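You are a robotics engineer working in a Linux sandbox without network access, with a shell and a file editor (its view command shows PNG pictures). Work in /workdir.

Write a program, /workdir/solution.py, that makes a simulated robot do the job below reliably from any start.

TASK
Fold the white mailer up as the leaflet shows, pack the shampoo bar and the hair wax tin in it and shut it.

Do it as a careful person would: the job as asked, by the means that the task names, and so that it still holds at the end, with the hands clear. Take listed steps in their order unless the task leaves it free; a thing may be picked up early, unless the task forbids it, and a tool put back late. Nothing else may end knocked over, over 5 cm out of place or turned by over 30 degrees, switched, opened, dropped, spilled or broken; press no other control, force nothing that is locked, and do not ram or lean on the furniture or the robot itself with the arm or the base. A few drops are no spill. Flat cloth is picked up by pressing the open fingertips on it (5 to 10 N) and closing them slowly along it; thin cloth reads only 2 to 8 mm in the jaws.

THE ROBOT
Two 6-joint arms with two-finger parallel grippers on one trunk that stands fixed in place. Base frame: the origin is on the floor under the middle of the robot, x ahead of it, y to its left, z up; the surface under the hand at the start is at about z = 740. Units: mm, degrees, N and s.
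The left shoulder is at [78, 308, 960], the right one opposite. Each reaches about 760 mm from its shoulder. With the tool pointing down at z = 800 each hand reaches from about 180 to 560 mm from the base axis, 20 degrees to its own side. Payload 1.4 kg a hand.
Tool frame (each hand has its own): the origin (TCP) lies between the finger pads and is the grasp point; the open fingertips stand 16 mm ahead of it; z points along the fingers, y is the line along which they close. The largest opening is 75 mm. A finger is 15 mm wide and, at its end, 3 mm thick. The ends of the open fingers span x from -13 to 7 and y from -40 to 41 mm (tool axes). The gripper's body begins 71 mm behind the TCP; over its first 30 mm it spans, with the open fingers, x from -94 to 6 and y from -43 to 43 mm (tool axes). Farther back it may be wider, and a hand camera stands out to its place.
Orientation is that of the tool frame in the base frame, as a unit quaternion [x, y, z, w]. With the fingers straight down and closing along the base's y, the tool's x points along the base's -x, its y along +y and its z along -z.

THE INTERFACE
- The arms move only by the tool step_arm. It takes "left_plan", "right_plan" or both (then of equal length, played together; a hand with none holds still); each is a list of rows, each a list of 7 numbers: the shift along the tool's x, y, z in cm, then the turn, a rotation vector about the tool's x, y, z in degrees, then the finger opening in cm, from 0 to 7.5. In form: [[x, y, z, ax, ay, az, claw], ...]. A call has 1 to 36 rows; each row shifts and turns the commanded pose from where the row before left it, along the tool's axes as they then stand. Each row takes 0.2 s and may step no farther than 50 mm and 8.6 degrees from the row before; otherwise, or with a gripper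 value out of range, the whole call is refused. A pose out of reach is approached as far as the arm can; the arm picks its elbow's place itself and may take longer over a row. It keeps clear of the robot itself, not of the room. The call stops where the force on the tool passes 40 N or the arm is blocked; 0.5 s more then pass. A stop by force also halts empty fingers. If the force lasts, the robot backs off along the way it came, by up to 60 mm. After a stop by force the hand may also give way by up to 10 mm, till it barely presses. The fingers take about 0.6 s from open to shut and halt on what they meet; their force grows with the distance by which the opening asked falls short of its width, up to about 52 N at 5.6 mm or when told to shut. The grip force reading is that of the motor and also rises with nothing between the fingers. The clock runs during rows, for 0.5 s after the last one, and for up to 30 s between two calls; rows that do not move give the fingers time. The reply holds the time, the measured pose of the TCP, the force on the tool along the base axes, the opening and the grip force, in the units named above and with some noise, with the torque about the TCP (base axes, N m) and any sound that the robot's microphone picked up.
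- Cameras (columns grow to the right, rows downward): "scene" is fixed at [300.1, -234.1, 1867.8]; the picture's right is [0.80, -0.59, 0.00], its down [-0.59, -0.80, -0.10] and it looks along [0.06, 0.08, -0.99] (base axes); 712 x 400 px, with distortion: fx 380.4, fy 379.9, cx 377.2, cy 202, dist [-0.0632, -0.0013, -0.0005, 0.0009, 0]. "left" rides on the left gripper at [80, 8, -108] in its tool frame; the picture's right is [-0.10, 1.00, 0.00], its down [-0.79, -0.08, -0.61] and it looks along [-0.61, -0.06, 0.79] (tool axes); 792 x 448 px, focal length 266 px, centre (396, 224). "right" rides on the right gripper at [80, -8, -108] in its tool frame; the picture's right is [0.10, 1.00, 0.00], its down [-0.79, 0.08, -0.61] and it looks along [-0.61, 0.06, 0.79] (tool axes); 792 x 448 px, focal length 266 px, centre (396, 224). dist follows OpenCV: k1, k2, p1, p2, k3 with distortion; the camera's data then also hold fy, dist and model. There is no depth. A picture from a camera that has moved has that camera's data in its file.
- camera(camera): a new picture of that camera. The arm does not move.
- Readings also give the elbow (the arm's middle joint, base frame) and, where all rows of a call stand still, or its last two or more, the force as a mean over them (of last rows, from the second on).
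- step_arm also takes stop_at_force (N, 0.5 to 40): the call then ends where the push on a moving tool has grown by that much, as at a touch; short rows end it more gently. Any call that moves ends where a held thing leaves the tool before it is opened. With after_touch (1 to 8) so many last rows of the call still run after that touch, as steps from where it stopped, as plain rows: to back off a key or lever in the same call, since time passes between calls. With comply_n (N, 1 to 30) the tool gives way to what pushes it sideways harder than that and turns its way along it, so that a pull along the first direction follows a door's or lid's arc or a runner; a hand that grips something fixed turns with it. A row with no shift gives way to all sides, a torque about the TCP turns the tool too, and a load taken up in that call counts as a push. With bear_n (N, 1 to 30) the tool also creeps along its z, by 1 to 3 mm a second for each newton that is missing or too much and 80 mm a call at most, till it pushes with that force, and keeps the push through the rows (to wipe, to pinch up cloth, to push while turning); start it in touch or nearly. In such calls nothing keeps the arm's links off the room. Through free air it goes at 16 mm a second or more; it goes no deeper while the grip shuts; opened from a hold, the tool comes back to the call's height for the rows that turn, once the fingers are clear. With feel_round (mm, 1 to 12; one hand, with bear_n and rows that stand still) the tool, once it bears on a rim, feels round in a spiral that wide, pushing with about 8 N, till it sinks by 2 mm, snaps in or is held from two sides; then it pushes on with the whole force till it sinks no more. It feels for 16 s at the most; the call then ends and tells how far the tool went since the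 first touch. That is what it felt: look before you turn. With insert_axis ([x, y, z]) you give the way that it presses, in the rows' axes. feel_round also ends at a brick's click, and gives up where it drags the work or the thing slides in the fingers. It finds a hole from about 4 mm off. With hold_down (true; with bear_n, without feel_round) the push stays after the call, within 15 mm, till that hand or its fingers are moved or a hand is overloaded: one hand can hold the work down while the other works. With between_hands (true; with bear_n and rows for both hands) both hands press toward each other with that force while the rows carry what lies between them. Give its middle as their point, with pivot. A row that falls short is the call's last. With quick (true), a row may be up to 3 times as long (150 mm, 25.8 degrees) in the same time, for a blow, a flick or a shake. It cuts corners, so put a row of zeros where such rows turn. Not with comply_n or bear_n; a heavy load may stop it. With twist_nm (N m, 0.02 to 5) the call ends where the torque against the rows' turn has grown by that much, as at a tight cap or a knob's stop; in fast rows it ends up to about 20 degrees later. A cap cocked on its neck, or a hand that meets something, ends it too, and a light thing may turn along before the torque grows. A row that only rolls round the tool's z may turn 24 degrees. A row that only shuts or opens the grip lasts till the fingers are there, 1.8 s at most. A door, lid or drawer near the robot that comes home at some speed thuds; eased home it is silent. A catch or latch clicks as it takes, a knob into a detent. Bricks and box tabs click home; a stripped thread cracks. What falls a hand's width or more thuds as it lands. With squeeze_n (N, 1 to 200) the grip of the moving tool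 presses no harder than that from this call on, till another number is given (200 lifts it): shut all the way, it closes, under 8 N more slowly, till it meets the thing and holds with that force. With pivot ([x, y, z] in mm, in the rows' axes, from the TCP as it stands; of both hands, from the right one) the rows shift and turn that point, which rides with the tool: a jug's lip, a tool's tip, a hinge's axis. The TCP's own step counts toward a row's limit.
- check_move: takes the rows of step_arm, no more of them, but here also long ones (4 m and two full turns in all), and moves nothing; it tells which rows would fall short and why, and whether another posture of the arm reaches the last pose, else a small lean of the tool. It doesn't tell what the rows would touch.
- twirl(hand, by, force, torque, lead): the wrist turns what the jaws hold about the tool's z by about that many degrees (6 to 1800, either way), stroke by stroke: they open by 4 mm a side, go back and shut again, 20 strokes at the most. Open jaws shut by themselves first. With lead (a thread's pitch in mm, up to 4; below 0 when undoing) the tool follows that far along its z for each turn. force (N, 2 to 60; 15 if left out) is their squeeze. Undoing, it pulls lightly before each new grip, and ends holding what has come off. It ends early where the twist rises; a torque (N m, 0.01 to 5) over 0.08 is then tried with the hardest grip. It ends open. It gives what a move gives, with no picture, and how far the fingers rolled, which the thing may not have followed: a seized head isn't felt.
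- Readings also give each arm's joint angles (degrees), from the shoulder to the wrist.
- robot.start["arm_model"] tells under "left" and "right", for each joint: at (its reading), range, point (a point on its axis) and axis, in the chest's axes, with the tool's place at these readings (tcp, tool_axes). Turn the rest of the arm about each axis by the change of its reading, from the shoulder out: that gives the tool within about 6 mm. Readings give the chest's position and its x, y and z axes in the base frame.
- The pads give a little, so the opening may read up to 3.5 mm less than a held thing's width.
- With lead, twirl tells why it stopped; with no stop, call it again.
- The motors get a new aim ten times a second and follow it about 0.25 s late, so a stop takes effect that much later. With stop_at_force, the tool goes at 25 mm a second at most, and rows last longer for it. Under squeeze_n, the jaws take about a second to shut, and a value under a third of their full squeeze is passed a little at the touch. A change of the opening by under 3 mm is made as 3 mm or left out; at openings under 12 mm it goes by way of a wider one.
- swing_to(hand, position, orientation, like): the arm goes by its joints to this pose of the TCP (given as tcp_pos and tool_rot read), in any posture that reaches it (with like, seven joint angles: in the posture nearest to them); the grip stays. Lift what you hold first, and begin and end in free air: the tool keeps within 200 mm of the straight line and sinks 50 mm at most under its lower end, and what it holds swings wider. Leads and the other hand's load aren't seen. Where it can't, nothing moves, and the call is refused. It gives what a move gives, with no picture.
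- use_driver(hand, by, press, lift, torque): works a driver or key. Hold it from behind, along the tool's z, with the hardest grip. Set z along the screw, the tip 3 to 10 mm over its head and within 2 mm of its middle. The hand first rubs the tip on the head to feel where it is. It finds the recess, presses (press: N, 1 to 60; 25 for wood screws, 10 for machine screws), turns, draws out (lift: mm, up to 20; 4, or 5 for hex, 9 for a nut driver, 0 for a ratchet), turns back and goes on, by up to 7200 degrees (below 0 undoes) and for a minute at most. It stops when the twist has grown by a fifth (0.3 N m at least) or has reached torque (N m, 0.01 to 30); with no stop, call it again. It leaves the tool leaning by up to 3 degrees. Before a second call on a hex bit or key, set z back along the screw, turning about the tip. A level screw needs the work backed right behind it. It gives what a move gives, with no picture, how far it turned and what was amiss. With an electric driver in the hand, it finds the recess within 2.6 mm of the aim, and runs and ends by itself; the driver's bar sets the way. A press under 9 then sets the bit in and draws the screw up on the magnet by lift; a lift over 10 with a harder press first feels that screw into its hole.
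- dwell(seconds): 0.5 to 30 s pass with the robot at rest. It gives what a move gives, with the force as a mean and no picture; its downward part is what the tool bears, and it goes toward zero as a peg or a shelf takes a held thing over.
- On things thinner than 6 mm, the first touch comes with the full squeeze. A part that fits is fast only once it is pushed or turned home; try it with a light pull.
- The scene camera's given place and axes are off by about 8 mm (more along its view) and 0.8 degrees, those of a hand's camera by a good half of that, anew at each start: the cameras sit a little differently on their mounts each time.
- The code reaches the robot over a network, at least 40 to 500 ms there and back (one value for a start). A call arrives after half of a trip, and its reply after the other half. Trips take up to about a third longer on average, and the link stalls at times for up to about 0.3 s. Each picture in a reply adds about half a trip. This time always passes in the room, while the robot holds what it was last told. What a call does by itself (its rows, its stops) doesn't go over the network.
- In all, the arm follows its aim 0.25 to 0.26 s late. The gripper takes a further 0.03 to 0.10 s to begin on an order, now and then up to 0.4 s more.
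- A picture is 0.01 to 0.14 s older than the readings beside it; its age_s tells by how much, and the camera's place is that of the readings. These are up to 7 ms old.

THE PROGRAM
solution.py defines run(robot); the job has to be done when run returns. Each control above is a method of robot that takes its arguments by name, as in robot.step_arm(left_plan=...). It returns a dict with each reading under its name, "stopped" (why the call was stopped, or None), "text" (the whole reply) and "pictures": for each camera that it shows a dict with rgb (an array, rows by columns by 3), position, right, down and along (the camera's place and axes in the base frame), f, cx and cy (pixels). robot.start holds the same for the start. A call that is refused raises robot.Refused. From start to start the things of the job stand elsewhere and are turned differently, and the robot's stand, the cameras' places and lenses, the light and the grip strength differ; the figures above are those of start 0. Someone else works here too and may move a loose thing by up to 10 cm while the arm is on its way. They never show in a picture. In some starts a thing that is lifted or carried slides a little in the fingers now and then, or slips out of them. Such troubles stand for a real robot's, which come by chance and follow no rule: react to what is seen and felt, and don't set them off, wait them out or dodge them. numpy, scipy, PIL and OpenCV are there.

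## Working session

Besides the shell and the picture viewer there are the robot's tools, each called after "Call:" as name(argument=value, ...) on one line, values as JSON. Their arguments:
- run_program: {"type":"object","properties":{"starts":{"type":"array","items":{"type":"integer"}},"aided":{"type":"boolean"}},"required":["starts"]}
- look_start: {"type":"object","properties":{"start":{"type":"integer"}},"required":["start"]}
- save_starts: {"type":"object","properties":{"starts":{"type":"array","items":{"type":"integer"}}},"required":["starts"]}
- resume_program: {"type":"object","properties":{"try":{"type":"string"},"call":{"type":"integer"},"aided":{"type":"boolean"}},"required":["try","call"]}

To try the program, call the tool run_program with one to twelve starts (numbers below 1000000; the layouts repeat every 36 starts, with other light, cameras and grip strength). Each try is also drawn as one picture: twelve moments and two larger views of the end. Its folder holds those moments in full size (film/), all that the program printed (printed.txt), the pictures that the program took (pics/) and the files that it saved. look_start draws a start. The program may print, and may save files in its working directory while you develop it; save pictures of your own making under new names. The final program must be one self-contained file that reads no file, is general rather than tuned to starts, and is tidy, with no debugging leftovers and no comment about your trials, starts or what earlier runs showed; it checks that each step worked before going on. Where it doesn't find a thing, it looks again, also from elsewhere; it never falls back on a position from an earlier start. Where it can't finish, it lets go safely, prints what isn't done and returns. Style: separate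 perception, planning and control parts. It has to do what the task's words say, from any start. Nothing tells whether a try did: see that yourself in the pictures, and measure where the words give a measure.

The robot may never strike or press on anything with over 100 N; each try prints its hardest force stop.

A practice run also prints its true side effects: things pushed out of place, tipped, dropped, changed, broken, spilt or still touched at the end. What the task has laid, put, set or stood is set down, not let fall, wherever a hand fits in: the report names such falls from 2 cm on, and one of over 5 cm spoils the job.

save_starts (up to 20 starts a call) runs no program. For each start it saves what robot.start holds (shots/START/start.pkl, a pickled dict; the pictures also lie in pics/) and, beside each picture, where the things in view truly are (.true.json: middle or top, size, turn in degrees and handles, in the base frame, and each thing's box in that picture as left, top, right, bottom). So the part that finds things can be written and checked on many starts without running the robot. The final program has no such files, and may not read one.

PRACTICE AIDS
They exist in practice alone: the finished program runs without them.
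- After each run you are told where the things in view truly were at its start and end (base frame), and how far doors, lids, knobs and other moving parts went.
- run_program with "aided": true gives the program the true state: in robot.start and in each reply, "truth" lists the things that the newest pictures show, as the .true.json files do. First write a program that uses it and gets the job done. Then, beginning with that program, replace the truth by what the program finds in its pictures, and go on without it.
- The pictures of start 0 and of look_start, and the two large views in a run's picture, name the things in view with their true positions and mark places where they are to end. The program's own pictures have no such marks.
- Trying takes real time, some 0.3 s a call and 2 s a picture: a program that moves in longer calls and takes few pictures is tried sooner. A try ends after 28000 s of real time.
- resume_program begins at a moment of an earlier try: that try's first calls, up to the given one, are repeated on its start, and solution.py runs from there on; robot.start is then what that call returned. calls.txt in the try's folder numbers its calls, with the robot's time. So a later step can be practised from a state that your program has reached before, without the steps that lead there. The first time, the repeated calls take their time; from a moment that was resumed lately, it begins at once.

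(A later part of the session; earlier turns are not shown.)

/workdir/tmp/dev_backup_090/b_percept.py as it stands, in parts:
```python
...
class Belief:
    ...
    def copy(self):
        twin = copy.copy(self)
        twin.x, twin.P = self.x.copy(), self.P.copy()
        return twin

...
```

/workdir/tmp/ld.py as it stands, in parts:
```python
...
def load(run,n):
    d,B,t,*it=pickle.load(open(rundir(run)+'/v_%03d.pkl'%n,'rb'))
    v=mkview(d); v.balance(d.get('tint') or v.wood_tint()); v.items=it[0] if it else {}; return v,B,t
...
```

```bash
cd /workdir && cat > tmp/seq.py <<'EOF'
import sys,glob,re
for run in sys.argv[1:]:
    pics={int(f.split('/')[-1].split('_')[0]):f.split('_')[-1][0].upper() for f in glob.glob(f'runs/{run}/pics/*.png')}
    L=[l.split() for l in open(f'runs/{run}/calls.txt')]
    out=[];t=0
    for l in L:
        n,tt,k=int(l[0]),float(l[1]),l[3]
        if k=='camera': out.append(f'{pics.get(n,"?")}{n}')
        elif k=='dwell': out.append(f'w{tt-t:.0f}')
        else: out.append('.')
        t=tt
    s=' '.join(out); s=re.sub(r'(\. )+',lambda m:f'[{len(m.group(0))//2}] ',s)
    print(run,s,'\n')
EOF
python3 tmp/seq.py 091_start176 091_start179; head -5 runs/091_start176/calls.txt; ls runs/091_start176/pics | head; cat mk.sh; cat dev/z_dev.py
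```

```text
091_start176 [1] S2 L3 R4 [1] L6 [1] ?8 [2] ?11 [1] R13 [1] R15 [1] ?17 [1] ?19 L20 ?21 [1] S23 [1] ?25 L26 ?27 [1] S29 [1] ?31 [11] ?43 ?44 ?45 [1] ?47 ?48 [4] ?53 L54 R55 [1] ?57 ?58 [4] L63 R64 ?65 [1] R67 ?68 [4] ?73 S74 L75 [2] L78 [1] ?80 [1] ?82 [2] ?85 [1] L87 [1] ?89 [2] L92 [3] ?96 [4] ?101 [1] R103 [4] ?108 [2] ?111 [13] w8 [1] ?127 ?128 [3] ?132 L133 ?134 [3] ?138 [10] ?149 ?150 [1] ?152 L153 [3] ?157 [8] w8 [1] ?168 ?169 [4] ?174 ?175 ?176 [1] S178 [7] ?186 ?187 ?188 [1] ?190 [4] ?195 ?196 [1] R198 [4] w8 [2] R206 ?207 [1] ?209 [4] w8 [2] S217 L218 [5] ?224 ?225 [2] ?228 L229 [1] ?231 [7] S239 [15] ?255 [7] ?263 L264 ?265 [1] ?267 [5] ?273 [3] w5 [1] ?279 ?280 [3] ?284 ?285 ?286 [1] ?288 [4] ?293 ?294 [1] ?296 [4] w8 [2] ?304 ?305 [1] ?307 [4] w8 [2] ?315 L316 [5] L322 R323 [1] L325 [7] R333 [15] ?349 [7] ?357 ?358 R359 [1] ?361 [1] ?363 [1] ?365 [1] ?367 [6] ?374 ?375 ?376 [5] ?382 ?383 ?384 ?385 [1] ?387 R388 ?389 [1] ?391 ?392 ?393 [1] ?395 [1] L397 [7] ?405 L406 ?407 [5] S413 R414 L415 ?416 ?417 ?418 [1] ?420 [5] R426 S427 [1] ?429 [4] w8 [3] ?438 ?439 [1] ?441 [5] w1 [3] ?451 S452 [5] w8 [2] ?461 ?462 [3] S466 ?467 R468 [1] ?470 [4] ?475 ?476 [1] S478 [5] w1 [3] ?488 ?489 [4] w8 [2] ?497 ?498 [3] ?502 ?503 ?504 [1] L506 [2] R509 ?510 [35] w9 [5] ?552 ?553 ?554 

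091_start179 [1] S2 L3 R4 [1] ?6 [1] ?8 [2] ?11 [1] R13 [1] ?15 [1] ?17 [1] ?19 L20 ?21 [1] S23 [1] ?25 [1] ?27 [13] ?41 [1] ?43 [1] ?45 ?46 [5] ?52 L53 R54 [1] ?56 ?57 [4] S62 L63 R64 [1] L66 R67 [4] ?72 ?73 S74 [2] ?77 [1] R79 [1] ?81 [2] ?84 [1] S86 [1] R88 [2] ?91 [3] ?95 [6] ?102 [2] R105 [12] w8 [1] ?120 ?121 [3] ?125 L126 ?127 [5] ?133 [7] ?141 ?142 [1] L144 S145 [2] ?148 [8] w8 [1] ?159 ?160 [4] ?165 ?166 R167 [1] ?169 [8] ?178 ?179 ?180 [1] ?182 [4] R187 S188 [1] ?190 [4] w8 [2] ?198 ?199 [1] ?201 [4] w8 [2] R209 ?210 [5] L216 S217 [2] ?220 ?221 [1] ?223 [8] ?232 [12] ?245 [7] ?253 L254 ?255 [1] ?257 [5] L263 [4] w5 [1] ?270 ?271 [3] ?275 ?276 ?277 [1] ?279 [4] ?284 ?285 [1] S287 [6] w8 [2] L297 ?298 [1] ?300 [4] w8 [2] ?308 ?309 [5] ?315 ?316 [1] ?318 [8] ?327 [10] ?338 [8] ?347 ?348 ?349 [1] S351 [1] R353 [1] ?355 [1] ?357 [7] ?365 ?366 ?367 [5] ?373 R374 ?375 ?376 [1] ?378 [1] ?380 [1] ?382 [1] S384 [6] ?391 L392 ?393 [5] ?399 ?400 ?401 S402 R403 L404 [1] ?406 [4] L411 R412 [1] ?414 [4] w8 [3] ?423 ?424 [1] ?426 [4] w1 [3] ?435 S436 [3] w8 [2] L443 ?444 [3] R448 S449 ?450 [1] ?452 [4] ?457 ?458 [1] R460 [4] w1 [3] ?469 ?470 [4] w8 [2] ?478 ?479 [3] ?483 ?484 S485 [1] R487 [2] ?490 ?491 [34] w9 [5] ?532 ?533 ?534 

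1 2.0 s step_arm
2 2.1 s camera
3 2.3 s camera
4 2.5 s camera
5 6.4 s step_arm
000_left.json
000_left.png
000_right.json
000_right.png
000_scene.json
000_scene.png
002_scene.json
002_scene.png
003_left.json
003_left.png
#!/bin/sh
cd /workdir; cat dev/head.py dev/a_geom.py dev/b_percept.py dev/b_survey.py dev/c_plan.py dev/d_control.py dev/e_job.py dev/dbg.py dev/y_dev.py dev/z_dev.py "$@" dev/tail.py > solution.py; python3 -m py_compile solution.py

_play, _look, _glance, _sight, _attempt = Rig.play, Rig.look, Bench.glance, Job.sight, Job.attempt
def logged_play(rig, paths, *a, **k):
    try:
        return _play(rig, paths, *a, **k)
    except Trouble as t:
        log('   !! STOP', t); raise
    finally:
        M = inv(Mf(rig)); spy = rig.robot; s = ''
        for h in paths:
            r = rig.readings[h]; tip = apply(M @ rig.tool(h), TIP); m = rig.chains[h].margin(r.q)
            s += ' %s%s d%s F%s w%.0f%s' % (h[0], ints(tip), ints(tip - apply(M @ paths[h][-1].pose, TIP)), ints(M[:3, :3] @ r.force), r.opening, ' MARGIN%.0f' % m if m < 4 else '')
        log('%d t%.0f %s%s | %s' % (spy.n, spy.t, caller(), s, changes(spy)))
def logged_look(rig, cam):
    B = rig.belief.copy(); v = _look(rig, cam); spy = rig.robot
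    d = {k: a for k, a in v.__dict__.items() if k not in ('shade', 'cool', 'green')}; d['tint'] = rig.tints[cam]; d['rgb'] = np.clip(d['rgb'], 0, 255).astype('uint8')
    pickle.dump((d, B, truth_of(spy), items_of(spy)), open('v_%03d.pkl' % spy.n, 'wb'))
    return v
def logged_glance(self, *cams, **k):
    spy = self.rig.robot; n = spy.n + 1; fit = None; t = time.process_time()
    try:
        fit = _glance(self, *cams, **k); return fit
    finally:
        log('  G %d-%d %s %s %s %.1fs %s | %s' % (n, spy.n, caller(), ''.join(c[0] for c in cams), '%.2f/%d' % (fit.found.mean() if len(fit.found) else 0, len(fit.found)) if fit else 'FAILED', time.process_time() - t, errors(self.rig), changes(spy)))
        pickle.dump((self.belief, k), open('g_%03d.pkl' % spy.n, 'wb'))
def logged_sight(self, thing, *cams, **k):
    place = _sight(self, thing, *cams, **k); spy = self.rig.robot; t = items_of(spy).get(thing.name.split()[-1])
    log('  S %d %s %s %s %s true %s' % (spy.n, caller(), thing.name.split()[-1], ''.join(c[0] for c in cams), None if place is None else ints(place), t and ints(t)))
    return place
def logged_attempt(self, what, step, *more):
    rig = self.rig; spy = rig.robot; rig.robot = None
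    pickle.dump((self, what), open('ck_%d.pkl' % spy.n, 'wb')); rig.robot = spy
    log('==== %d t%.0f %s' % (spy.n, spy.t, what))
    if what == PLAN.get('stop'): raise SystemExit
    if LIMIT[0] < time.time(): log('time limit'); raise SystemExit
    return _attempt(self, what, step, *more)
_withdraw = Job.break_off
def logged_withdraw(self):
    log('#### TROUBLE', self.rig.robot.n, repr(sys.exc_info()[1])); TROUBLES.append(1)
    if len(TROUBLES) > PLAN.get('troubles', 99): raise SystemExit
    return _withdraw(self)
TROUBLES = []; LIMIT = [time.time() + 1e6]
def hook():
    Rig.play, Rig.look, Bench.glance, Job.sight, Job.attempt, Job.break_off = logged_play, logged_look, logged_glance, logged_sight, logged_attempt, logged_withdraw
PLAN = {}
def run(robot):
    hook(); PLAN.update(json.load(open('/workdir/tmp/plan.json'))); LIMIT[0] = time.time() + 60 * PLAN.get('minutes', 1e4)
    start = os.getcwd().split('start')[-1].split('_')[0]; res = PLAN.get('resume', {}).get(start)
    if int(start) in PLAN.get('botch', []):
        _follow = Bench.follow; count = [0]
        def botched(self, hand, *aims, **k):
            count[0] += 1
            if count[0] in (2, 3, 4): aims = [Aim(a.pose @ hom(t=[0, np.sign((a.pose[:3, 1] @ -Y)) * 11, 0]), a.opening + 22, a.load * 0.6) for a in aims]
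            return _follow(self, hand, *aims, **k)
        Bench.follow = botched
    for name, when in PLAN.get('fail', {}).get(start, []):
        def inject(name=name, when=when):
            original = getattr(Job, name); count = [0]
            def failing(self, *a, **k):
                count[0] += 1
                if count[0] == when: raise Trouble('injected before ' + name)
                return original(self, *a, **k)
            setattr(Job, name, failing)
        inject()
    if res:
        job, first = pickle.load(open(glob.glob('/workdir/runs/%s*/ck_%d.pkl' % tuple(res))[0], 'rb'))
        job.rig.robot = Spy(robot, res[1])
        job.things = {h: BAR if t == BAR.name else TIN for h, t in job.things.items()}
    else:
        job = Job(Rig(Spy(robot))); first = None
    steps = job.steps()
    if first: steps = steps[[s[0] for s in steps].index(first):]
    try:
        for step in steps:
            if step[0] in PLAN.get('skip', []): continue
            if not job.attempt(*step):
                log('GAVE UP', step[0]); return
        log('DONE', job.rig.robot.t, errors(job.rig)); job.rig.robot.told = {}; log(changes(job.rig.robot))
    except SystemExit:
        log('EXIT')
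    except Exception:
        log('CRASH', traceback.format_exc())
Thing.__reduce__ = lambda self: (str, (self.name,))
```

```bash
cd /workdir && ls runs/091_start176/film; sed -n 236,266p runs/091_start176/calls.txt | tr '\n' ';'; echo; sed -n 330,360p runs/091_start176/calls.txt | tr '\n' ';'; grep -l "click" runs/*/printed.txt | head -30
```

```text
00_0s.png
01_78s.png
02_146s.png
03_292s.png
04_421s.png
05_533s.png
06_720s.png
07_760s.png
08_819s.png
09_885s.png
10_934s.png
11_1012s.png
236 408.2 s step_arm;237 410.8 s step_arm;238 414.7 s step_arm;239 414.8 s camera;240 420.5 s step_arm;241 424.2 s step_arm;242 428.9 s step_arm;243 432.4 s step_arm;244 435.7 s step_arm;245 437.1 s step_arm;246 439.8 s step_arm;247 442.6 s step_arm;248 446.7 s step_arm;249 451.6 s step_arm;250 453.4 s step_arm;251 458.4 s step_arm;252 463.5 s step_arm;253 465.7 s step_arm;254 467.9 s step_arm;255 468.1 s camera;256 469.2 s step_arm;257 473.5 s step_arm;258 478.2 s step_arm;259 479.9 s step_arm;260 484.4 s step_arm;261 486.2 s step_arm;262 489.3 s step_arm;263 489.5 s camera;264 489.6 s camera;265 489.8 s camera;266 494.7 s step_arm;
330 618.2 s step_arm;331 620.9 s step_arm;332 624.7 s step_arm;333 624.8 s camera;334 630.6 s step_arm;335 634.3 s step_arm;336 639.0 s step_arm;337 642.4 s step_arm;338 645.2 s step_arm;339 647.2 s step_arm;340 649.8 s step_arm;341 652.7 s step_arm;342 656.7 s step_arm;343 661.6 s step_arm;344 663.6 s step_arm;345 668.1 s step_arm;346 673.1 s step_arm;347 675.2 s step_arm;348 677.4 s step_arm;349 677.5 s camera;350 678.7 s step_arm;351 683.0 s step_arm;352 687.6 s step_arm;353 689.2 s step_arm;354 693.9 s step_arm;355 695.8 s step_arm;356 698.9 s step_arm;357 699.0 s camera;358 699.1 s camera;359 699.3 s camera;360 700.6 s step_arm;
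```

View /workdir/runs/091_start176/film.png

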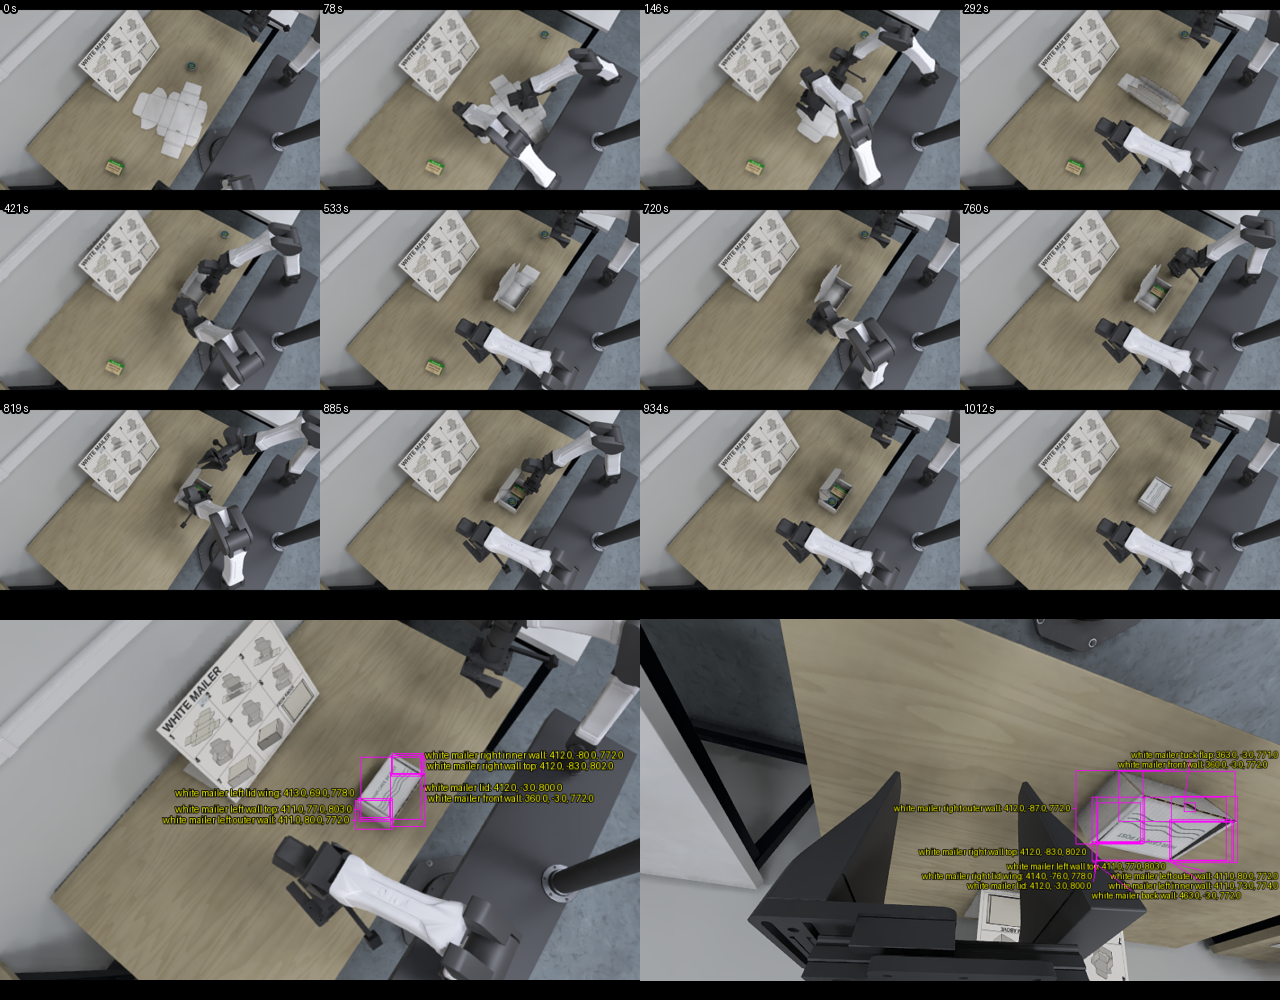

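```bash
cd /workdir && ls runs/088* runs/087* -d; ls runs/087_start*/ | grep -v "pkl" | sort | uniq -c | head -20; cat dev/y_dev.py | head -99
```

```text
runs/087_start140
runs/088_start140
runs/088_start141
runs/088_start145
runs/088_start146
runs/088_start147
runs/088_start148
runs/088_start149
runs/088_start150
      1 calls.txt
      1 film
      1 film.png
      1 log.txt
      1 pics
      1 printed.txt
      1 solution.py
      1 texts.txt

# ================================================================ DEV HARNESS
import pickle, os, time, glob, json, sys, traceback
LOGF = open('log.txt', 'w') if '/runs/' in os.getcwd() else None
def log(*a):
    print(*a, file=LOGF, flush=True)
np.set_printoptions(suppress=True, precision=1, linewidth=200)
class Spy:
    def __init__(s, robot, n=0):
        s._r = robot; s.n = n; s.start = robot.start; s.Refused = robot.Refused; s.truth = robot.start.get('truth', []); s.t = 0; s.last = robot.start
        s.txt = open('texts.txt', 'w'); s.told = {}; s.known = {}
    def __getattr__(s, name):
        f = getattr(s._r, name)
        def g(**kw):
            r = f(**kw); s.n += 1
            print(s.n, name, {k: (len(v) if k.endswith('plan') else v) for k, v in kw.items()}, '\n', r['text'], file=s.txt, flush=True)
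            if r.get('truth'): s.truth = r['truth']
            if 't' in r: s.t = r['t']; s.last = r
            s.reply = r
            for l in r['text'].split('\n'):
                if 'heard' in l: log('   **', s.n, l)
            return r
        return g
SHORT = {'front wall':'front','back wall':'back','lid':'lid','tuck flap':'tuck'}
for w, c in (('right','R'),('left','L')):
    SHORT.update({w+' outer wall':'outer'+c, w+' wall top':'top'+c, w+' inner wall':'inner'+c, w+' back ear':'backear'+c, w+' front ear':'frontear'+c, w+' lid wing':'wing'+c})
def truth_of(spy):
    ang = {}; box = None
    for t in spy.truth:
        n = t['name'].replace('white mailer', '').strip()
        if n == '': box = (*t['centre'], t['yaw'], t['tilt'])
        elif n in SHORT: ang[SHORT[n]] = t['now']
    return box, ang
def items_of(spy):
    return {t['name'].split()[-1]: (*t['centre'], t['yaw'], t['tilt']) for t in spy.truth if t['name'] in ('shampoo bar', 'hair wax tin')}
def nm(n): return n.replace('frontear', 'fe').replace('backear', 'be')
def ints(v): return '[' + ' '.join('%.0f' % a for a in v) + ']'
def changes(spy):
    """truth that has changed since it was last told"""
    box, ang = truth_of(spy); out = []
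    for k, v in [('box', box), *items_of(spy).items()]:
        if v and (k not in spy.told or np.abs(np.subtract(v, spy.told[k])).max() >= 2):
            spy.told[k] = v; out.append(k + ints(v))
    for k, v in ang.items():
        if abs(v - spy.told.get(k, 0)) >= 2.5:
            spy.told[k] = v; out.append('%s=%.0f' % (nm(k), v))
    return ' '.join(out)
def errors(rig):
    box, ang = truth_of(rig.robot); B = rig.belief; b = B.x[B.BOX]; A = B.angles()
    s = 'B[%.0f %.0f %.0f]' % (*b[:2], wrap(np.degrees(b[5])))
    if box: s += ' err[%.1f %.1f %.1f]' % (b[0] - box[0], b[1] - box[1], wrap(np.degrees(b[5]) - box[3]))
    return s + ' ' + ' '.join('%s=%.0f/%.0f' % (nm(k), A[k], ang[k]) for k in ang if abs(A[k] - ang[k]) > 3.5)
def caller(skip=('move', 'place', 'play', 'travel', 'logged_play', 'logged_glance', 'logged_sight', 'park', 'carry', 'approach')):
    f = sys._getframe(1); names = []
    while f and len(names) < 1:
        if f.f_code.co_name not in skip: names.append('%s:%d' % (f.f_code.co_name, f.f_lineno))
        f = f.f_back
    return names[0]
def Mf(rig): return rig.belief.frame()
from scipy.spatial import ConvexHull, cKDTree
def hull_points(H, step=2.5):
    c = ConvexHull(H); P = []
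    for t in H[c.simplices]:
        n = int(max(np.linalg.norm(t - np.roll(t, 1, 0), axis=1)) / step) + 1
        i, j = np.mgrid[:n + 1, :n + 1]; k = i + j <= n
        P.append(t[0] + np.outer(i[k] / n, t[1] - t[0]) + np.outer(j[k] / n, t[2] - t[0]))
    P = np.vstack(P); return P[np.unique(np.round(P / (step * 0.7)), axis=0, return_index=True)[1]], c.equations
_HC = {}
def hand_model(h, w):
    k = (h, round(w))
    if k not in _HC:
        parts = [hull_points(H) for H in hand_hulls(h, w)]
        P = np.vstack([p for p, _ in parts]); _HC[k] = (P, np.concatenate([[i] * len(p) for i, (p, _) in enumerate(parts)]), cKDTree(P), [e for _, e in parts])
    return _HC[k]
PARTS = ['f%d' % i for i in range(5)] * 2 + ['body', 'wrist', 'stalk', 'cam']
def hand_dist(h, T, w, X):
    P, part, tree, EQ = hand_model(h, w)
    Y = apply(inv(T), X); d, j = tree.query(Y)
    near = np.nonzero(d < 25)[0]
    if len(near):
        ins = np.min([(Y[near] @ E[:, :3].T + E[:, 3]).max(1) for E in EQ], 0)
        d[near] = np.where(ins < 0, ins, d[near])
    i = d.argmin()
    return d[i], PARTS[part[j[i]]], i
def hands_gap(TL, wl, TR, wr):
    P, part = hand_model('right', wr)[:2]
    d, a, i = hand_dist('left', TL, wl, apply(TR, P[::5]))
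    return '%.0f %s-%s' % (d, a, PARTS[part[::5][i]])
_G = {n: (lambda g: g[inside(PANELS[n][3], g)])(np.mgrid[-214:215:2.5, -113:267:2.5].reshape(2, -1).T) for n in NAMES}
_G = {n: np.vstack([np.c_[g, np.zeros(len(g))], EDGE_AT[EDGE_PANEL == i]]) for i, (n, g) in enumerate(_G.items())}
def box_gaps(h, T, w, angles, limit=12):
    """T in the mailer frame with z=0 on the table"""
    out = []; PP = panel_poses(angles)
    for n in NAMES:
        d, a, i = hand_dist(h, T, w, apply(PP[n], _G[n]) + [0, 0, 1.5])
        if d - 1.5 < limit: out.append('%s:%s %.0f' % (n, a, d - 1.5))
    P, part = hand_model(h, w)[:2]; z = apply(T, P)[:, 2]; k = part >= 10
    if z[k].min() < 25: out.append('table:%s %.0f' % (PARTS[part[k][z[k].argmin()]], z[k].min()))
    return ' | '.join(out)
```

```bash
cd /workdir && grep -l -i "click" runs/0[6-8]*/*.txt | grep -v calls | wc -l; for f in $(grep -l -i "draw_down" runs/08*/*.txt | grep -v calls | tail -8); do echo == $f; grep -n "draw_down\|lock_wall\|press_wall" $f | grep -v " G " | cut -c1-190 | head -34; done | head -150
```

```text
108
== runs/089_start154/log.txt
251:279 t538 lock_wall:1922 l[-77 2 34] d[-2 2 1] F[-5 -1 1] w13 | innerL=98 topL=74
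252:280 t542 lock_wall:1922 l[-78 2 35] d[-0 2 2] F[2 2 -1] w10 | innerL=115 topL=64
253:281 t543 draw_down:1939 l[-80 2 34] d[-0 2 2] F[-2 -2 0] w9 | innerL=109 topL=71
254:282 t546 draw_down:1940 l[-81 1 32] d[-1 1 -0] F[0 1 13] w9 | 
255:283 t549 draw_down:1939 l[-81 3 33] d[-1 3 1] F[-1 -1 -1] w9 | 
257:284 t553 draw_down:1940 l[-85 -2 28] d[-5 -2 -4] F[-2 -0 23] w9 | innerL=100 topL=80
260:287 t563 press_wall:1947 l[-81 7 71] d[-2 -1 -1] F[-1 -2 1] w1 | 
262:289 t564 press_wall:1947 l[-79 9 71] d[0 1 -1] F[-1 -2 0] w1 | 
263:290 t568 press_wall:1948 l[-85 1 56] d[-6 -7 -8] F[-2 -3 24] w0 | topL=91 innerL=88
339:377 t760 lock_wall:1922 r[74 -0 34] d[-0 -0 1] F[3 -3 -0] w15 | topR=82 innerR=86
340:378 t763 lock_wall:1922 r[76 -0 35] d[-1 -0 2] F[-2 1 1] w11 | topR=69 innerR=108
341:379 t765 draw_down:1939 r[78 0 34] d[-2 0 2] F[3 -2 0] w11 | 
342:380 t768 draw_down:1940 r[79 -4 25] d[-1 -4 -7] F[2 -0 7] w11 | 
343:381 t771 draw_down:1939 r[79 -1 27] d[-1 -1 -5] F[-1 1 -4] w9 | topR=73
345:382 t775 draw_down:1940 r[82 -9 14] d[2 -9 -18] F[-1 2 13] w9 | innerR=99 topR=82
348:385 t784 press_wall:1947 r[82 8 73] d[2 0 1] F[1 -3 0] w0 | 
350:387 t786 press_wall:1947 r[79 7 72] d[-0 -1 -0] F[1 -1 1] w0 | 
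351:388 t790 press_wall:1948 r[84 -3 55] d[5 -11 -9] F[0 -0 23] w0 | topR=94 innerR=85
482:540 t1069 press_wall:1947 r[82 12 72] d[3 4 -0] F[1 -2 -1] w0 | 
484:542 t1071 press_wall:1947 r[80 6 70] d[0 -2 -2] F[-1 3 -0] w0 | 
485:543 t1072 press_wall:1947 r[79 6 73] d[-0 -2 1] F[-0 1 -2] w0 | 
486:544 t1073 press_wall:1947 r[80 8 72] d[0 -0 -0] F[1 -1 2] w0 | 
487:545 t1077 press_wall:1948 r[85 -4 55] d[5 -12 -9] F[1 -2 22] w0 | 
== runs/089_start155/log.txt
215:246 t438 lock_wall:1922 l[-74 -0 35] d[-0 -0 2] F[1 4 -1] w14 | topL=76 innerL=94
216:247 t441 lock_wall:1922 l[-78 0 36] d[0 0 3] F[-1 -2 2] w10 | innerL=113 topL=65
217:248 t442 draw_down:1939 l[-79 -0 34] d[1 -0 2] F[-2 -1 1] w9 | innerL=108 topL=72
218:249 t445 draw_down:1940 l[-79 -4 30] d[1 -4 -2] F[-1 -0 13] w9 | 
219:250 t448 draw_down:1939 l[-79 -0 34] d[1 -0 2] F[-0 -2 2] w9 | 
220:251 t452 draw_down:1940 l[-81 -8 25] d[-1 -8 -7] F[2 1 21] w9 | innerL=102 topL=78
222:252 t457 draw_down:1938 l[-81 -0 32] d[1 -0 -0] F[-3 -2 -0] w19 | innerL=99 back=88
223:253 t458 draw_down:1939 l[-80 -0 32] d[1 0 0] F[-1 -0 0] w15 | 
224:254 t464 draw_down:1940 l[-84 -27 0] d[-3 -26 -32] F[2 4 12] w14 | box[424 -7 741 -89 0] innerL=97 topL=84
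227:257 t473 press_wall:1947 l[-83 5 70] d[-3 -3 -2] F[-2 -2 1] w0 | 
229:259 t474 press_wall:1947 l[-78 7 72] d[1 -1 0] F[-1 1 -0] w0 | 
230:260 t475 press_wall:1947 l[-79 8 74] d[1 0 2] F[0 1 -1] w0 | 
231:261 t476 press_wall:1947 l[-78 8 73] d[1 0 1] F[0 1 0] w0 | 
232:262 t477 press_wall:1947 l[-79 8 73] d[1 -0 1] F[-1 -0 -0] w0 | 
233:263 t481 press_wall:1948 l[-83 -2 56] d[-3 -10 -8] F[1 0 21] w0 | topL=94 innerL=85
311:351 t658 lock_wall:1922 r[75 1 32] d[2 1 -1] F[4 -5 1] w15 | innerR=90 topR=79
312:352 t660 lock_wall:1922 r[78 1 33] d[0 1 0] F[-1 1 1] w11 | innerR=111 topR=67
313:353 t662 draw_down:1939 r[80 1 32] d[0 1 0] F[2 -2 2] w9 | innerR=105 topR=75
315:354 t664 draw_down:1940 r[80 -4 25] d[-0 -4 -7] F[-1 1 9] w10 | innerR=100 topR=81
318:357 t672 press_wall:1947 r[82 10 71] d[2 2 -1] F[1 -2 2] w0 | 
320:359 t673 press_wall:1947 r[79 8 71] d[-1 0 -1] F[2 -2 0] w0 | 
321:360 t677 press_wall:1948 r[80 -2 55] d[1 -10 -9] F[1 0 20] w0 | topR=94 innerR=85
472:536 t953 press_wall:1947 r[80 8 73] d[1 -0 1] F[-0 -1 2] w10 | 
474:538 t954 press_wall:1947 r[80 7 72] d[0 -1 -0] F[2 -4 2] w0 | 
475:539 t958 press_wall:1948 r[83 -3 55] d[3 -11 -9] F[-0 1 22] w0 | 
== runs/089_start156/log.txt
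235:270 t460 lock_wall:1922 l[-76 1 34] d[-1 1 1] F[-0 4 1] w14 | topL=78 innerL=92 feL=89 beL=90
236:271 t463 lock_wall:1922 l[-78 2 35] d[-1 2 2] F[1 2 0] w10 | innerL=112 topL=66
237:272 t465 draw_down:1939 l[-80 2 34] d[-0 2 2] F[-2 -1 2] w9 | topL=75 innerL=105
239:273 t468 draw_down:1940 l[-81 -4 21] d[-1 -4 -11] F[1 2 7] w10 | innerL=99 topL=81 back=88
242:276 t475 press_wall:1947 l[-81 8 71] d[-1 -0 -1] F[-1 -2 1] w0 | 
244:278 t477 press_wall:1947 l[-79 8 74] d[1 -0 2] F[-1 -1 0] w0 | 
245:279 t478 press_wall:1947 l[-79 8 72] d[0 -0 -0] F[-0 -2 -0] w0 | 
246:280 t481 press_wall:1948 l[-82 -1 55] d[-3 -9 -9] F[-0 -1 21] w0 | topL=94 innerL=85
320:364 t650 lock_wall:1922 r[75 0 34] d[1 0 1] F[1 4 1] w15 | topR=82 innerR=86
321:365 t653 lock_wall:1922 r[77 1 35] d[0 1 2] F[-2 2 0] w11 | topR=69 innerR=108
322:366 t654 draw_down:1939 r[79 1 34] d[-1 1 2] F[2 -3 1] w11 | 
323:367 t657 draw_down:1940 r[81 -1 27] d[1 -1 -5] F[-1 1 9] w11 | 
324:368 t660 draw_down:1939 r[80 -0 29] d[0 -0 -3] F[2 -2 -1] w9 | 
326:369 t664 draw_down:1940 r[83 -7 22] d[3 -7 -10] F[-0 2 20] w9 | innerR=100 topR=81
329:372 t673 press_wall:1947 r[81 9 69] d[1 1 -3] F[1 -2 0] w0 | 
331:374 t674 press_wall:1947 r[79 9 73] d[-1 1 1] F[1 -2 -1] w0 | 
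332:375 t678 press_wall:1948 r[85 -1 55] d[5 -9 -9] F[1 -1 21] w0 | topR=94 innerR=85
457:525 t919 press_wall:1947 r[79 10 72] d[-0 2 0] F[-1 5 -1] w0 | 
459:527 t920 press_wall:1947 r[80 9 72] d[0 1 -0] F[0 3 1] w0 | 
460:528 t924 press_wall:1948 r[85 -2 55] d[5 -10 -9] F[1 1 22] w0 | 
== runs/089_start157/log.txt
204:230 t442 lock_wall:1922 l[-75 -0 34] d[-1 -0 0] F[-7 -3 -0] w13 | innerL=98 topL=74
205:231 t446 lock_wall:1922 l[-77 0 34] d[1 0 1] F[2 2 -0] w10 | innerL=113 topL=66
206:232 t447 draw_down:1939 l[-78 -0 33] d[2 -0 1] F[-2 -1 1] w9 | innerL=107 topL=73
207:233 t450 draw_down:1940 l[-79 -2 31] d[1 -2 -1] F[-0 -1 14] w9 | 
208:234 t453 draw_down:1939 l[-79 -0 33] d[1 -0 1] F[-2 -1 1] w9 | 
210:235 t457 draw_down:1940 l[-81 -7 26] d[-1 -7 -6] F[-0 -1 24] w9 | innerL=101 topL=80
213:238 t466 press_wall:1947 l[-79 10 70] d[0 2 -2] F[-2 -4 2] w0 | 
215:240 t468 press_wall:1947 l[-79 7 70] d[1 -1 -2] F[-1 -2 0] w0 | 
216:241 t469 press_wall:1947 l[-79 9 73] d[1 1 1] F[1 1 -2] w0 | 
217:242 t472 press_wall:1948 l[-82 -4 56] d[-3 -12 -8] F[-1 -2 21] w0 | topL=94 innerL=85
291:327 t656 lock_wall:1922 r[76 1 35] d[2 1 2] F[5 -2 2] w14 | topR=77 innerR=94 feR=91 beR=90
292:328 t659 lock_wall:1922 r[77 1 35] d[-1 1 3] F[-0 2 1] w11 | topR=65 innerR=112
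293:329 t660 draw_down:1939 r[79 2 34] d[-1 2 2] F[3 -2 3] w9 | topR=74 innerR=106
295:330 t663 draw_down:1940 r[80 -1 28] d[0 -1 -4] F[0 1 11] w9 | innerR=100 topR=80
298:333 t671 press_wall:1947 r[79 7 71] d[-0 -1 -1] F[2 -3 -0] w0 | 
300:335 t672 press_wall:1947 r[79 9 72] d[-1 1 0] F[0 -1 -0] w0 | 
301:336 t676 press_wall:1948 r[83 -1 56] d[4 -9 -8] F[-0 -1 22] w0 | topR=94 innerR=85
425:481 t936 press_wall:1947 r[82 11 73] d[3 3 1] F[-0 -3 -3] w0 | 
427:483 t938 press_wall:1947 r[79 7 71] d[-0 -1 -1] F[-1 3 -1] w0 | 
428:484 t942 press_wall:1948 r[83 -4 55] d[4 -12 -9] F[3 -3 22] w0 | tin[418 33 752 155 0]
== runs/089_start158/log.txt
227:254 t423 lock_wall:1922 l[-75 -1 35] d[-1 -1 1] F[0 4 -0] w12 | innerL=101 topL=72
228:255 t426 lock_wall:1922 l[-76 -0 35] d[2 -0 3] F[2 3 -1] w11 | innerL=114 topL=63
229:256 t427 draw_down:1939 l[-79 0 33] d[1 0 1] F[-2 -2 1] w10 | innerL=108 topL=70
230:257 t430 draw_down:1940 l[-79 -4 27] d[1 -4 -5] F[1 2 8] w10 | 
231:258 t433 draw_down:1939 l[-79 -0 30] d[1 -0 -2] F[-1 -1 0] w9 | 
233:259 t437 draw_down:1940 l[-82 -7 20] d[-2 -7 -12] F[2 1 18] w9 | innerL=99 topL=81 back=88
236:262 t445 press_wall:1947 l[-83 9 70] d[-4 1 -2] F[-1 -3 2] w0 | 
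238:264 t447 press_wall:1947 l[-79 9 73] d[0 1 1] F[-1 -1 -0] w0 | 
239:265 t448 press_wall:1947 l[-79 9 73] d[1 1 1] F[0 1 0] w0 | 
240:266 t448 press_wall:1947 l[-80 7 72] d[-0 -1 -0] F[-0 2 -0] w0 | 
241:267 t452 press_wall:1948 l[-84 -5 55] d[-4 -13 -9] F[-2 -1 22] w0 | innerL=96
317:353 t622 lock_wall:1922 r[76 1 33] d[2 1 -0] F[-0 3 -2] w14 | innerR=94 topR=77 feR=90
318:354 t625 lock_wall:1922 r[78 1 34] d[-0 1 2] F[-1 1 -0] w11 | innerR=112 topR=66
319:355 t626 draw_down:1939 r[80 2 33] d[0 2 1] F[2 -1 2] w9 | innerR=107 topR=74
321:356 t629 draw_down:1940 r[80 -2 28] d[-0 -2 -4] F[-1 2 12] w9 | innerR=100 topR=80
324:359 t636 press_wall:1947 r[81 7 73] d[1 -1 1] F[2 -1 2] w0 | 
326:361 t637 press_wall:1947 r[79 8 71] d[-0 0 -1] F[1 -2 0] w0 | 
327:362 t641 press_wall:1948 r[82 -2 55] d[3 -10 -9] F[0 -1 22] w0 | topR=94 innerR=85
457:517 t886 press_wall:1947 r[81 8 74] d[1 -0 2] F[1 -2 2] w15 | 
459:519 t887 press_wall:1947 r[80 9 73] d[1 1 1] F[0 0 1] w0 | 
460:520 t888 press_wall:1947 r[80 7 71] d[0 -1 -1] F[1 -2 1] w0 | 
461:521 t891 press_wall:1948 r[83 -3 56] d[3 -11 -8] F[-1 0 21] w0 | 
== runs/089_start159/log.txt
224:249 t478 lock_wall:1922 l[-76 2 34] d[-2 2 1] F[2 5 -2] w13 | innerL=98 topL=74 feL=89
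225:250 t481 lock_wall:1922 l[-78 2 35] d[1 2 2] F[2 2 0] w10 | innerL=114 topL=64
226:251 t483 draw_down:1939 l[-80 2 33] d[0 2 1] F[-3 -2 0] w9 | innerL=109 topL=72
228:252 t486 draw_down:1940 l[-79 -3 26] d[1 -3 -6] F[-0 1 10] w9 | innerL=100 topL=80 back=88
231:255 t494 press_wall:1947 l[-79 9 71] d[1 1 -1] F[1 2 -0] w0 | 
233:257 t496 press_wall:1947 l[-78 7 71] d[1 -1 -1] F[2 3 -0] w0 | 
234:258 t497 press_wall:1947 l[-81 8 72] d[-1 -0 -0] F[-0 -3 -0] w0 | 
235:259 t501 press_wall:1948 l[-82 -4 56] d[-3 -12 -8] F[2 2 22] w0 | topL=91 innerL=88
304:338 t679 lock_wall:1922 r[74 -1 34] d[-0 -1 0] F[3 1 -2] w15 | topR=80 innerR=88
305:339 t683 lock_wall:1922 r[77 -0 35] d[-1 -0 2] F[-2 2 1] w11 | innerR=109 topR=68
306:340 t685 draw_down:1939 r[79 -1 33] d[-1 -1 1] F[2 -2 1] w9 | topR=73
308:341 t688 draw_down:1940 r[80 -5 25] d[-0 -5 -7] F[-1 1 10] w9 | innerR=100 topR=80
311:344 t696 press_wall:1947 r[81 9 73] d[2 1 1] F[1 -3 1] w0 | 
313:346 t697 press_wall:1947 r[80 7 71] d[0 -1 -1] F[1 -1 1] w0 | 
314:347 t701 press_wall:1948 r[81 -1 57] d[1 -9 -7] F[0 2 21] w0 | topR=94 innerR=85
437:495 t971 press_wall:1947 r[78 10 74] d[-2 2 2] F[1 -1 3] w0 | 
439:497 t973 press_wall:1947 r[80 8 71] d[1 -0 -1] F[0 1 1] w0 | 
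440:498 t977 press_wall:1948 r[83 -3 55] d[3 -11 -9] F[-0 -0 21] w0 | 
== runs/089_start160/log.txt
217:245 t432 lock_wall:1922 l[-76 -1 32] d[-1 -1 -1] F[-7 -4 0] w14 | innerL=91 topL=78 feL=89 beL=90
218:246 t435 lock_wall:1922 l[-77 -1 33] d[0 -1 0] F[2 3 -0] w10 | innerL=110 topL=69
219:247 t437 draw_down:1939 l[-79 -0 33] d[1 -0 1] F[-1 -0 1] w10 | 
220:249 t444 draw_down:1940 r[47 -53 30] d[7 -2 -3] F[1 1 22] w2 | innerL=102 topL=78
221:250 t446 draw_down:1940 l[-83 -16 11] d[-3 -16 -21] F[2 2 2] w9 | 
222:251 t449 draw_down:1939 l[-82 -13 13] d[-2 -13 -19] F[1 1 -8] w9 | 
223:252 t453 draw_down:1940 l[-84 -20 9] d[-4 -20 -23] F[1 -1 15] w9 | 
224:253 t458 draw_down:1938 l[-82 -3 29] d[-0 -3 -3] F[-2 -1 0] w19 | 
226:254 t460 draw_down:1939 l[-82 -4 29] d[-1 -3 -3] F[-3 -2 -0] w15 | box[416 1 741 -89 0]
227:255 t464 draw_down:1940 l[-85 -23 1] d[-3 -22 -31] F[1 5 14] w14 | innerL=97 topL=84
230:258 t474 press_wall:1947 l[-80 9 71] d[-1 1 -1] F[-1 -2 2] w0 | 
232:260 t475 press_wall:1947 l[-78 7 73] d[1 -1 1] F[1 4 -2] w0 | 
233:261 t476 press_wall:1947 l[-79 7 72] d[0 -1 -0] F[-2 -2 1] w0 | 
234:262 t480 press_wall:1948 l[-84 -2 54] d[-4 -10 -10] F[-1 -0 24] w0 | topL=94 innerL=85
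313:351 t660 lock_wall:1922 r[74 -1 34] d[-1 -1 1] F[1 3 0] w15 | topR=83 innerR=84 feR=89 beR=90
```

```bash
cd /workdir && cat runs/091_start180/printed.txt runs/091_start178/printed.txt; python3 tmp/seq.py 091_start180 091_start178; grep -h "STOP\|TROUBLE" runs/08[5-9]*/log.txt | cut -c1-170 | head -30; grep -h -c "passed its limit" runs/08[5-9]*/texts.txt | tr '\n' ' '
```

```text
Trouble when trying to fold the right wall: stopped in row 15 (left hand): the force on the tool passed its limit at 40 N (the readings are from after the stop); the commanded pose is now the measured one.
The mailer is folded, packed and shut.
The mailer is folded, packed and shut.
091_start180 [1] S2 L3 R4 [1] ?6 [1] ?8 [2] ?11 [1] R13 [1] ?15 [1] ?17 S18 [1] L20 S21 ?22 [1] S24 R25 [1] L27 [1] ?29 [1] ?31 [1] ?33 [12] ?46 [1] ?48 [1] ?50 ?51 [4] ?56 ?57 L58 [1] ?60 ?61 [4] L66 R67 ?68 [2] ?71 [1] ?73 [1] ?75 [2] L78 [1] ?80 [1] ?82 [2] L85 [6] R92 [5] ?98 [2] L101 [12] w8 [1] ?116 R117 [3] ?121 ?122 ?123 [4] ?128 [9] ?138 R139 [1] ?141 ?142 [2] L145 [6] w8 [1] ?154 ?155 [4] ?160 ?161 ?162 [1] S164 [7] ?172 ?173 ?174 [1] ?176 [7] ?184 ?185 [1] S187 [4] w8 [2] ?195 ?196 [1] ?198 [4] w8 [2] ?206 ?207 [6] S214 ?215 [2] ?218 ?219 [1] ?221 [9] ?231 [10] ?242 [7] S250 ?251 L252 [1] ?254 [6] ?261 [4] w5 [1] ?268 ?269 [3] ?273 ?274 L275 [1] ?277 [5] ?283 S284 [1] R286 [6] w8 [2] ?296 ?297 [1] ?299 [4] w8 [2] ?307 S308 [5] ?314 ?315 [1] ?317 [7] ?325 [20] ?346 ?347 ?348 R349 S350 ?351 [1] ?353 [5] ?359 R360 [1] ?362 [15] ?378 [8] R387 ?388 L389 [1] ?391 [1] ?393 [1] R395 [1] ?397 [6] ?404 ?405 ?406 [5] ?412 ?413 ?414 R415 ?416 [1] ?418 [1] ?420 [1] ?422 [1] ?424 [7] ?432 L433 ?434 [5] ?440 ?441 S442 R443 L444 ?445 [1] ?447 [4] R452 S453 [1] ?455 [4] w8 [3] ?464 ?465 [1] ?467 [5] w1 [3] ?477 S478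 [4] w8 [2] ?486 ?487 [3] S491 ?492 R493 [1] ?495 [4] ?500 ?501 [1] S503 [5] w1 [3] ?513 ?514 [3] w8 [2] ?521 ?522 [3] ?526 ?527 ?528 [1] L530 [4] ?535 ?536 [35] w9 [5] ?578 ?579 ?580 

091_start178 [1] S2 L3 R4 [1] ?6 [1] ?8 [2] ?11 [1] R13 [1] ?15 [1] ?17 [1] ?19 L20 ?21 [1] S23 [1] ?25 [1] ?27 [11] ?39 [1] ?41 ?42 ?43 [1] ?45 [1] ?47 [12] ?60 ?61 ?62 [1] ?64 ?65 [5] ?71 R72 S73 [1] ?75 L76 [4] ?81 ?82 ?83 [1] S85 L86 [4] ?91 ?92 ?93 [1] ?95 ?96 [5] R102 ?103 ?104 [1] ?106 ?107 [4] ?112 L113 R114 [2] ?117 [1] ?119 [1] S121 [2] ?124 [1] R126 [1] ?128 [2] ?131 [4] ?136 [5] L142 [2] R145 [13] w8 [1] ?161 ?162 [3] L166 ?167 ?168 [3] ?172 [9] ?182 ?183 [1] ?185 ?186 [3] ?190 [8] w8 [1] ?201 ?202 [4] ?207 ?208 ?209 [1] S211 [7] ?219 ?220 ?221 [1] ?223 [4] ?228 ?229 [1] S231 [4] w8 [2] ?239 L240 [1] ?242 [4] w8 [2] L250 R251 [4] ?256 ?257 [2] ?260 L261 [1] ?263 [9] L273 [12] ?286 [8] L295 ?296 ?297 [1] ?299 [6] ?306 [3] w5 [1] ?312 ?313 [3] ?317 ?318 ?319 [1] ?321 [5] ?327 ?328 [1] L330 [5] w8 [2] ?339 L340 [1] ?342 [7] w8 [2] L353 R354 [4] ?359 ?360 [1] R362 [8] ?371 [12] ?384 [8] ?393 R394 S395 [1] R397 [1] ?399 [1] ?401 [1] ?403 [6] ?410 ?411 ?412 [5] ?418 ?419 R420 ?421 [1] ?423 ?424 ?425 [1] ?427 ?428 ?429 [1] L431 [1] ?433 [7] ?441 ?442 ?443 [5] L449 ?450 ?451 ?452 ?453 ?454 [1] L456 [4] S461 L462 [1] R464 [4] w8 [3] ?473 ?474 [1] ?476 [4] w1 [3] ?485 S486 [4] w8 [2] ?494 ?495 [3] S499 ?500 R501 [1] ?503 [4] ?508 ?509 [1] S511 [4] w1 [3] ?520 ?521 [4] w8 [2] ?529 ?530 [3] ?534 ?535 S536 [1] R538 [2] ?541 ?542 [32] w9 [5] ?581 ?582 ?583 

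#### TROUBLE 418 Trouble('the mailer does not look as it should')
#### TROUBLE 446 Trouble('the mailer does not look as it should')
#### TROUBLE 475 Trouble('the mailer does not look as it should')
#### TROUBLE 503 Trouble('the mailer does not look as it should')
#### TROUBLE 532 Trouble('the mailer does not look as it should')
#### TROUBLE 416 Trouble('the mailer does not look as it should')
#### TROUBLE 444 Trouble('the mailer does not look as it should')
#### TROUBLE 473 Trouble('the mailer does not look as it should')
#### TROUBLE 501 Trouble('the mailer does not look as it should')
#### TROUBLE 531 Trouble('the mailer does not look as it should')
#### TROUBLE 346 Trouble('the right wall is not locked')
   !! STOP stopped in row 9 (right hand): the held thing left the tool; the commanded pose is now the measured one
#### TROUBLE 464 Trouble('stopped in row 9 (right hand): the held thing left the tool; the commanded pose is now the measured one')
   !! STOP stopped in row 5 (right hand): the held thing left the tool; the commanded pose is now the measured one
#### TROUBLE 494 Trouble('stopped in row 5 (right hand): the held thing left the tool; the commanded pose is now the measured one')
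   !! STOP stopped in row 10 (right hand): the force on the tool passed its limit at 40 N (the readings are from after the stop); the commanded pose is now the measured o
#### TROUBLE 258 Trouble('stopped in row 10 (right hand): the force on the tool passed its limit at 40 N (the readings are from after the stop); the commanded pose is now
   !! STOP stopped in row 19 (left hand): the force on the tool passed its limit at 40 N (the readings are from after the stop); the commanded pose is now the measured on
#### TROUBLE 211 Trouble('stopped in row 19 (left hand): the force on the tool passed its limit at 40 N (the readings are from after the stop); the commanded pose is now 
   !! STOP stopped in row 16 (left hand): the arm was blocked; the commanded pose is now the measured one
#### TROUBLE 340 Trouble('stopped in row 16 (left hand): the arm was blocked; the commanded pose is now the measured one')
   !! STOP stopped in row 16 (left hand): the arm was blocked; the commanded pose is now the measured one
#### TROUBLE 383 Trouble('stopped in row 16 (left hand): the arm was blocked; the commanded pose is now the measured one')
   !! STOP stopped in row 16 (left hand): the arm was blocked; the commanded pose is now the measured one
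#### TROUBLE 409 Trouble('stopped in row 16 (left hand): the arm was blocked; the commanded pose is now the measured one')
   !! STOP stopped in row 16 (left hand): the arm was blocked; the commanded pose is now the measured one
#### TROUBLE 429 Trouble('stopped in row 16 (left hand): the arm was blocked; the commanded pose is now the measured one')
   !! STOP stopped in row 30 (left hand): the force on the tool passed its limit at 40 N (the readings are from after the stop); the commanded pose is now the measured on
#### TROUBLE 65 Trouble('stopped in row 30 (left hand): the force on the tool passed its limit at 40 N (the readings are from after the stop); the commanded pose is now t
#### TROUBLE 559 Trouble('the lid is not shut')
0 0 0 0 0 0 0 0 1 0 0 0 1 0 1 0 0 0 0 0 0 0 0 0 0 0 0 0 0 0 0 0 0 0 0 0 0 0 
```

```bash
cd /workdir && cat > tmp/packed2.py <<'EOF'
import sys,glob,cv2,numpy as np,json
tiles=[]
for d in sorted(glob.glob('runs/%s_start*'%sys.argv[1])):
    num=lambda f:int(f.split('/')[-1].split('_')[0])
    fs=sorted(glob.glob(d+'/pics/*.png'),key=num)
    last=[f for f in fs if 'scene' in f]
    n0=num(last[-3]); n1=num(last[-1])
    row=[]
    for n,name in ((n0+1,'left'),(n0+2,'right'),(n1+1,'left')):
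        f=d+'/pics/%03d_%s.png'%(n,name)
        c=json.load(open(f[:-4]+'.json')); im=cv2.imread(f)
        p=np.array([415,0,785])-np.array(c['position']); z=p@c['along']
        u,v=int(c['cx']+c['f']*(p@c['right'])/z),int(c['cy']+c['f']*(p@c['down'])/z)
        im=cv2.copyMakeBorder(im,110,110,110,110,0)
        row.append(im[v:v+220,u:u+220][::-1,::-1])
    t=np.hstack(row).copy(); cv2.putText(t,d.split('start')[-1],(4,18),0,0.6,(255,0,255),2); tiles.append(t)
while len(tiles)%2: tiles.append(0*tiles[0])
cv2.imwrite('tmp/a.png',np.vstack([np.hstack(tiles[i:i+2]) for i in range(0,len(tiles),2)]))
EOF
python3 tmp/packed2.py 091
```

```text
(no output)
```

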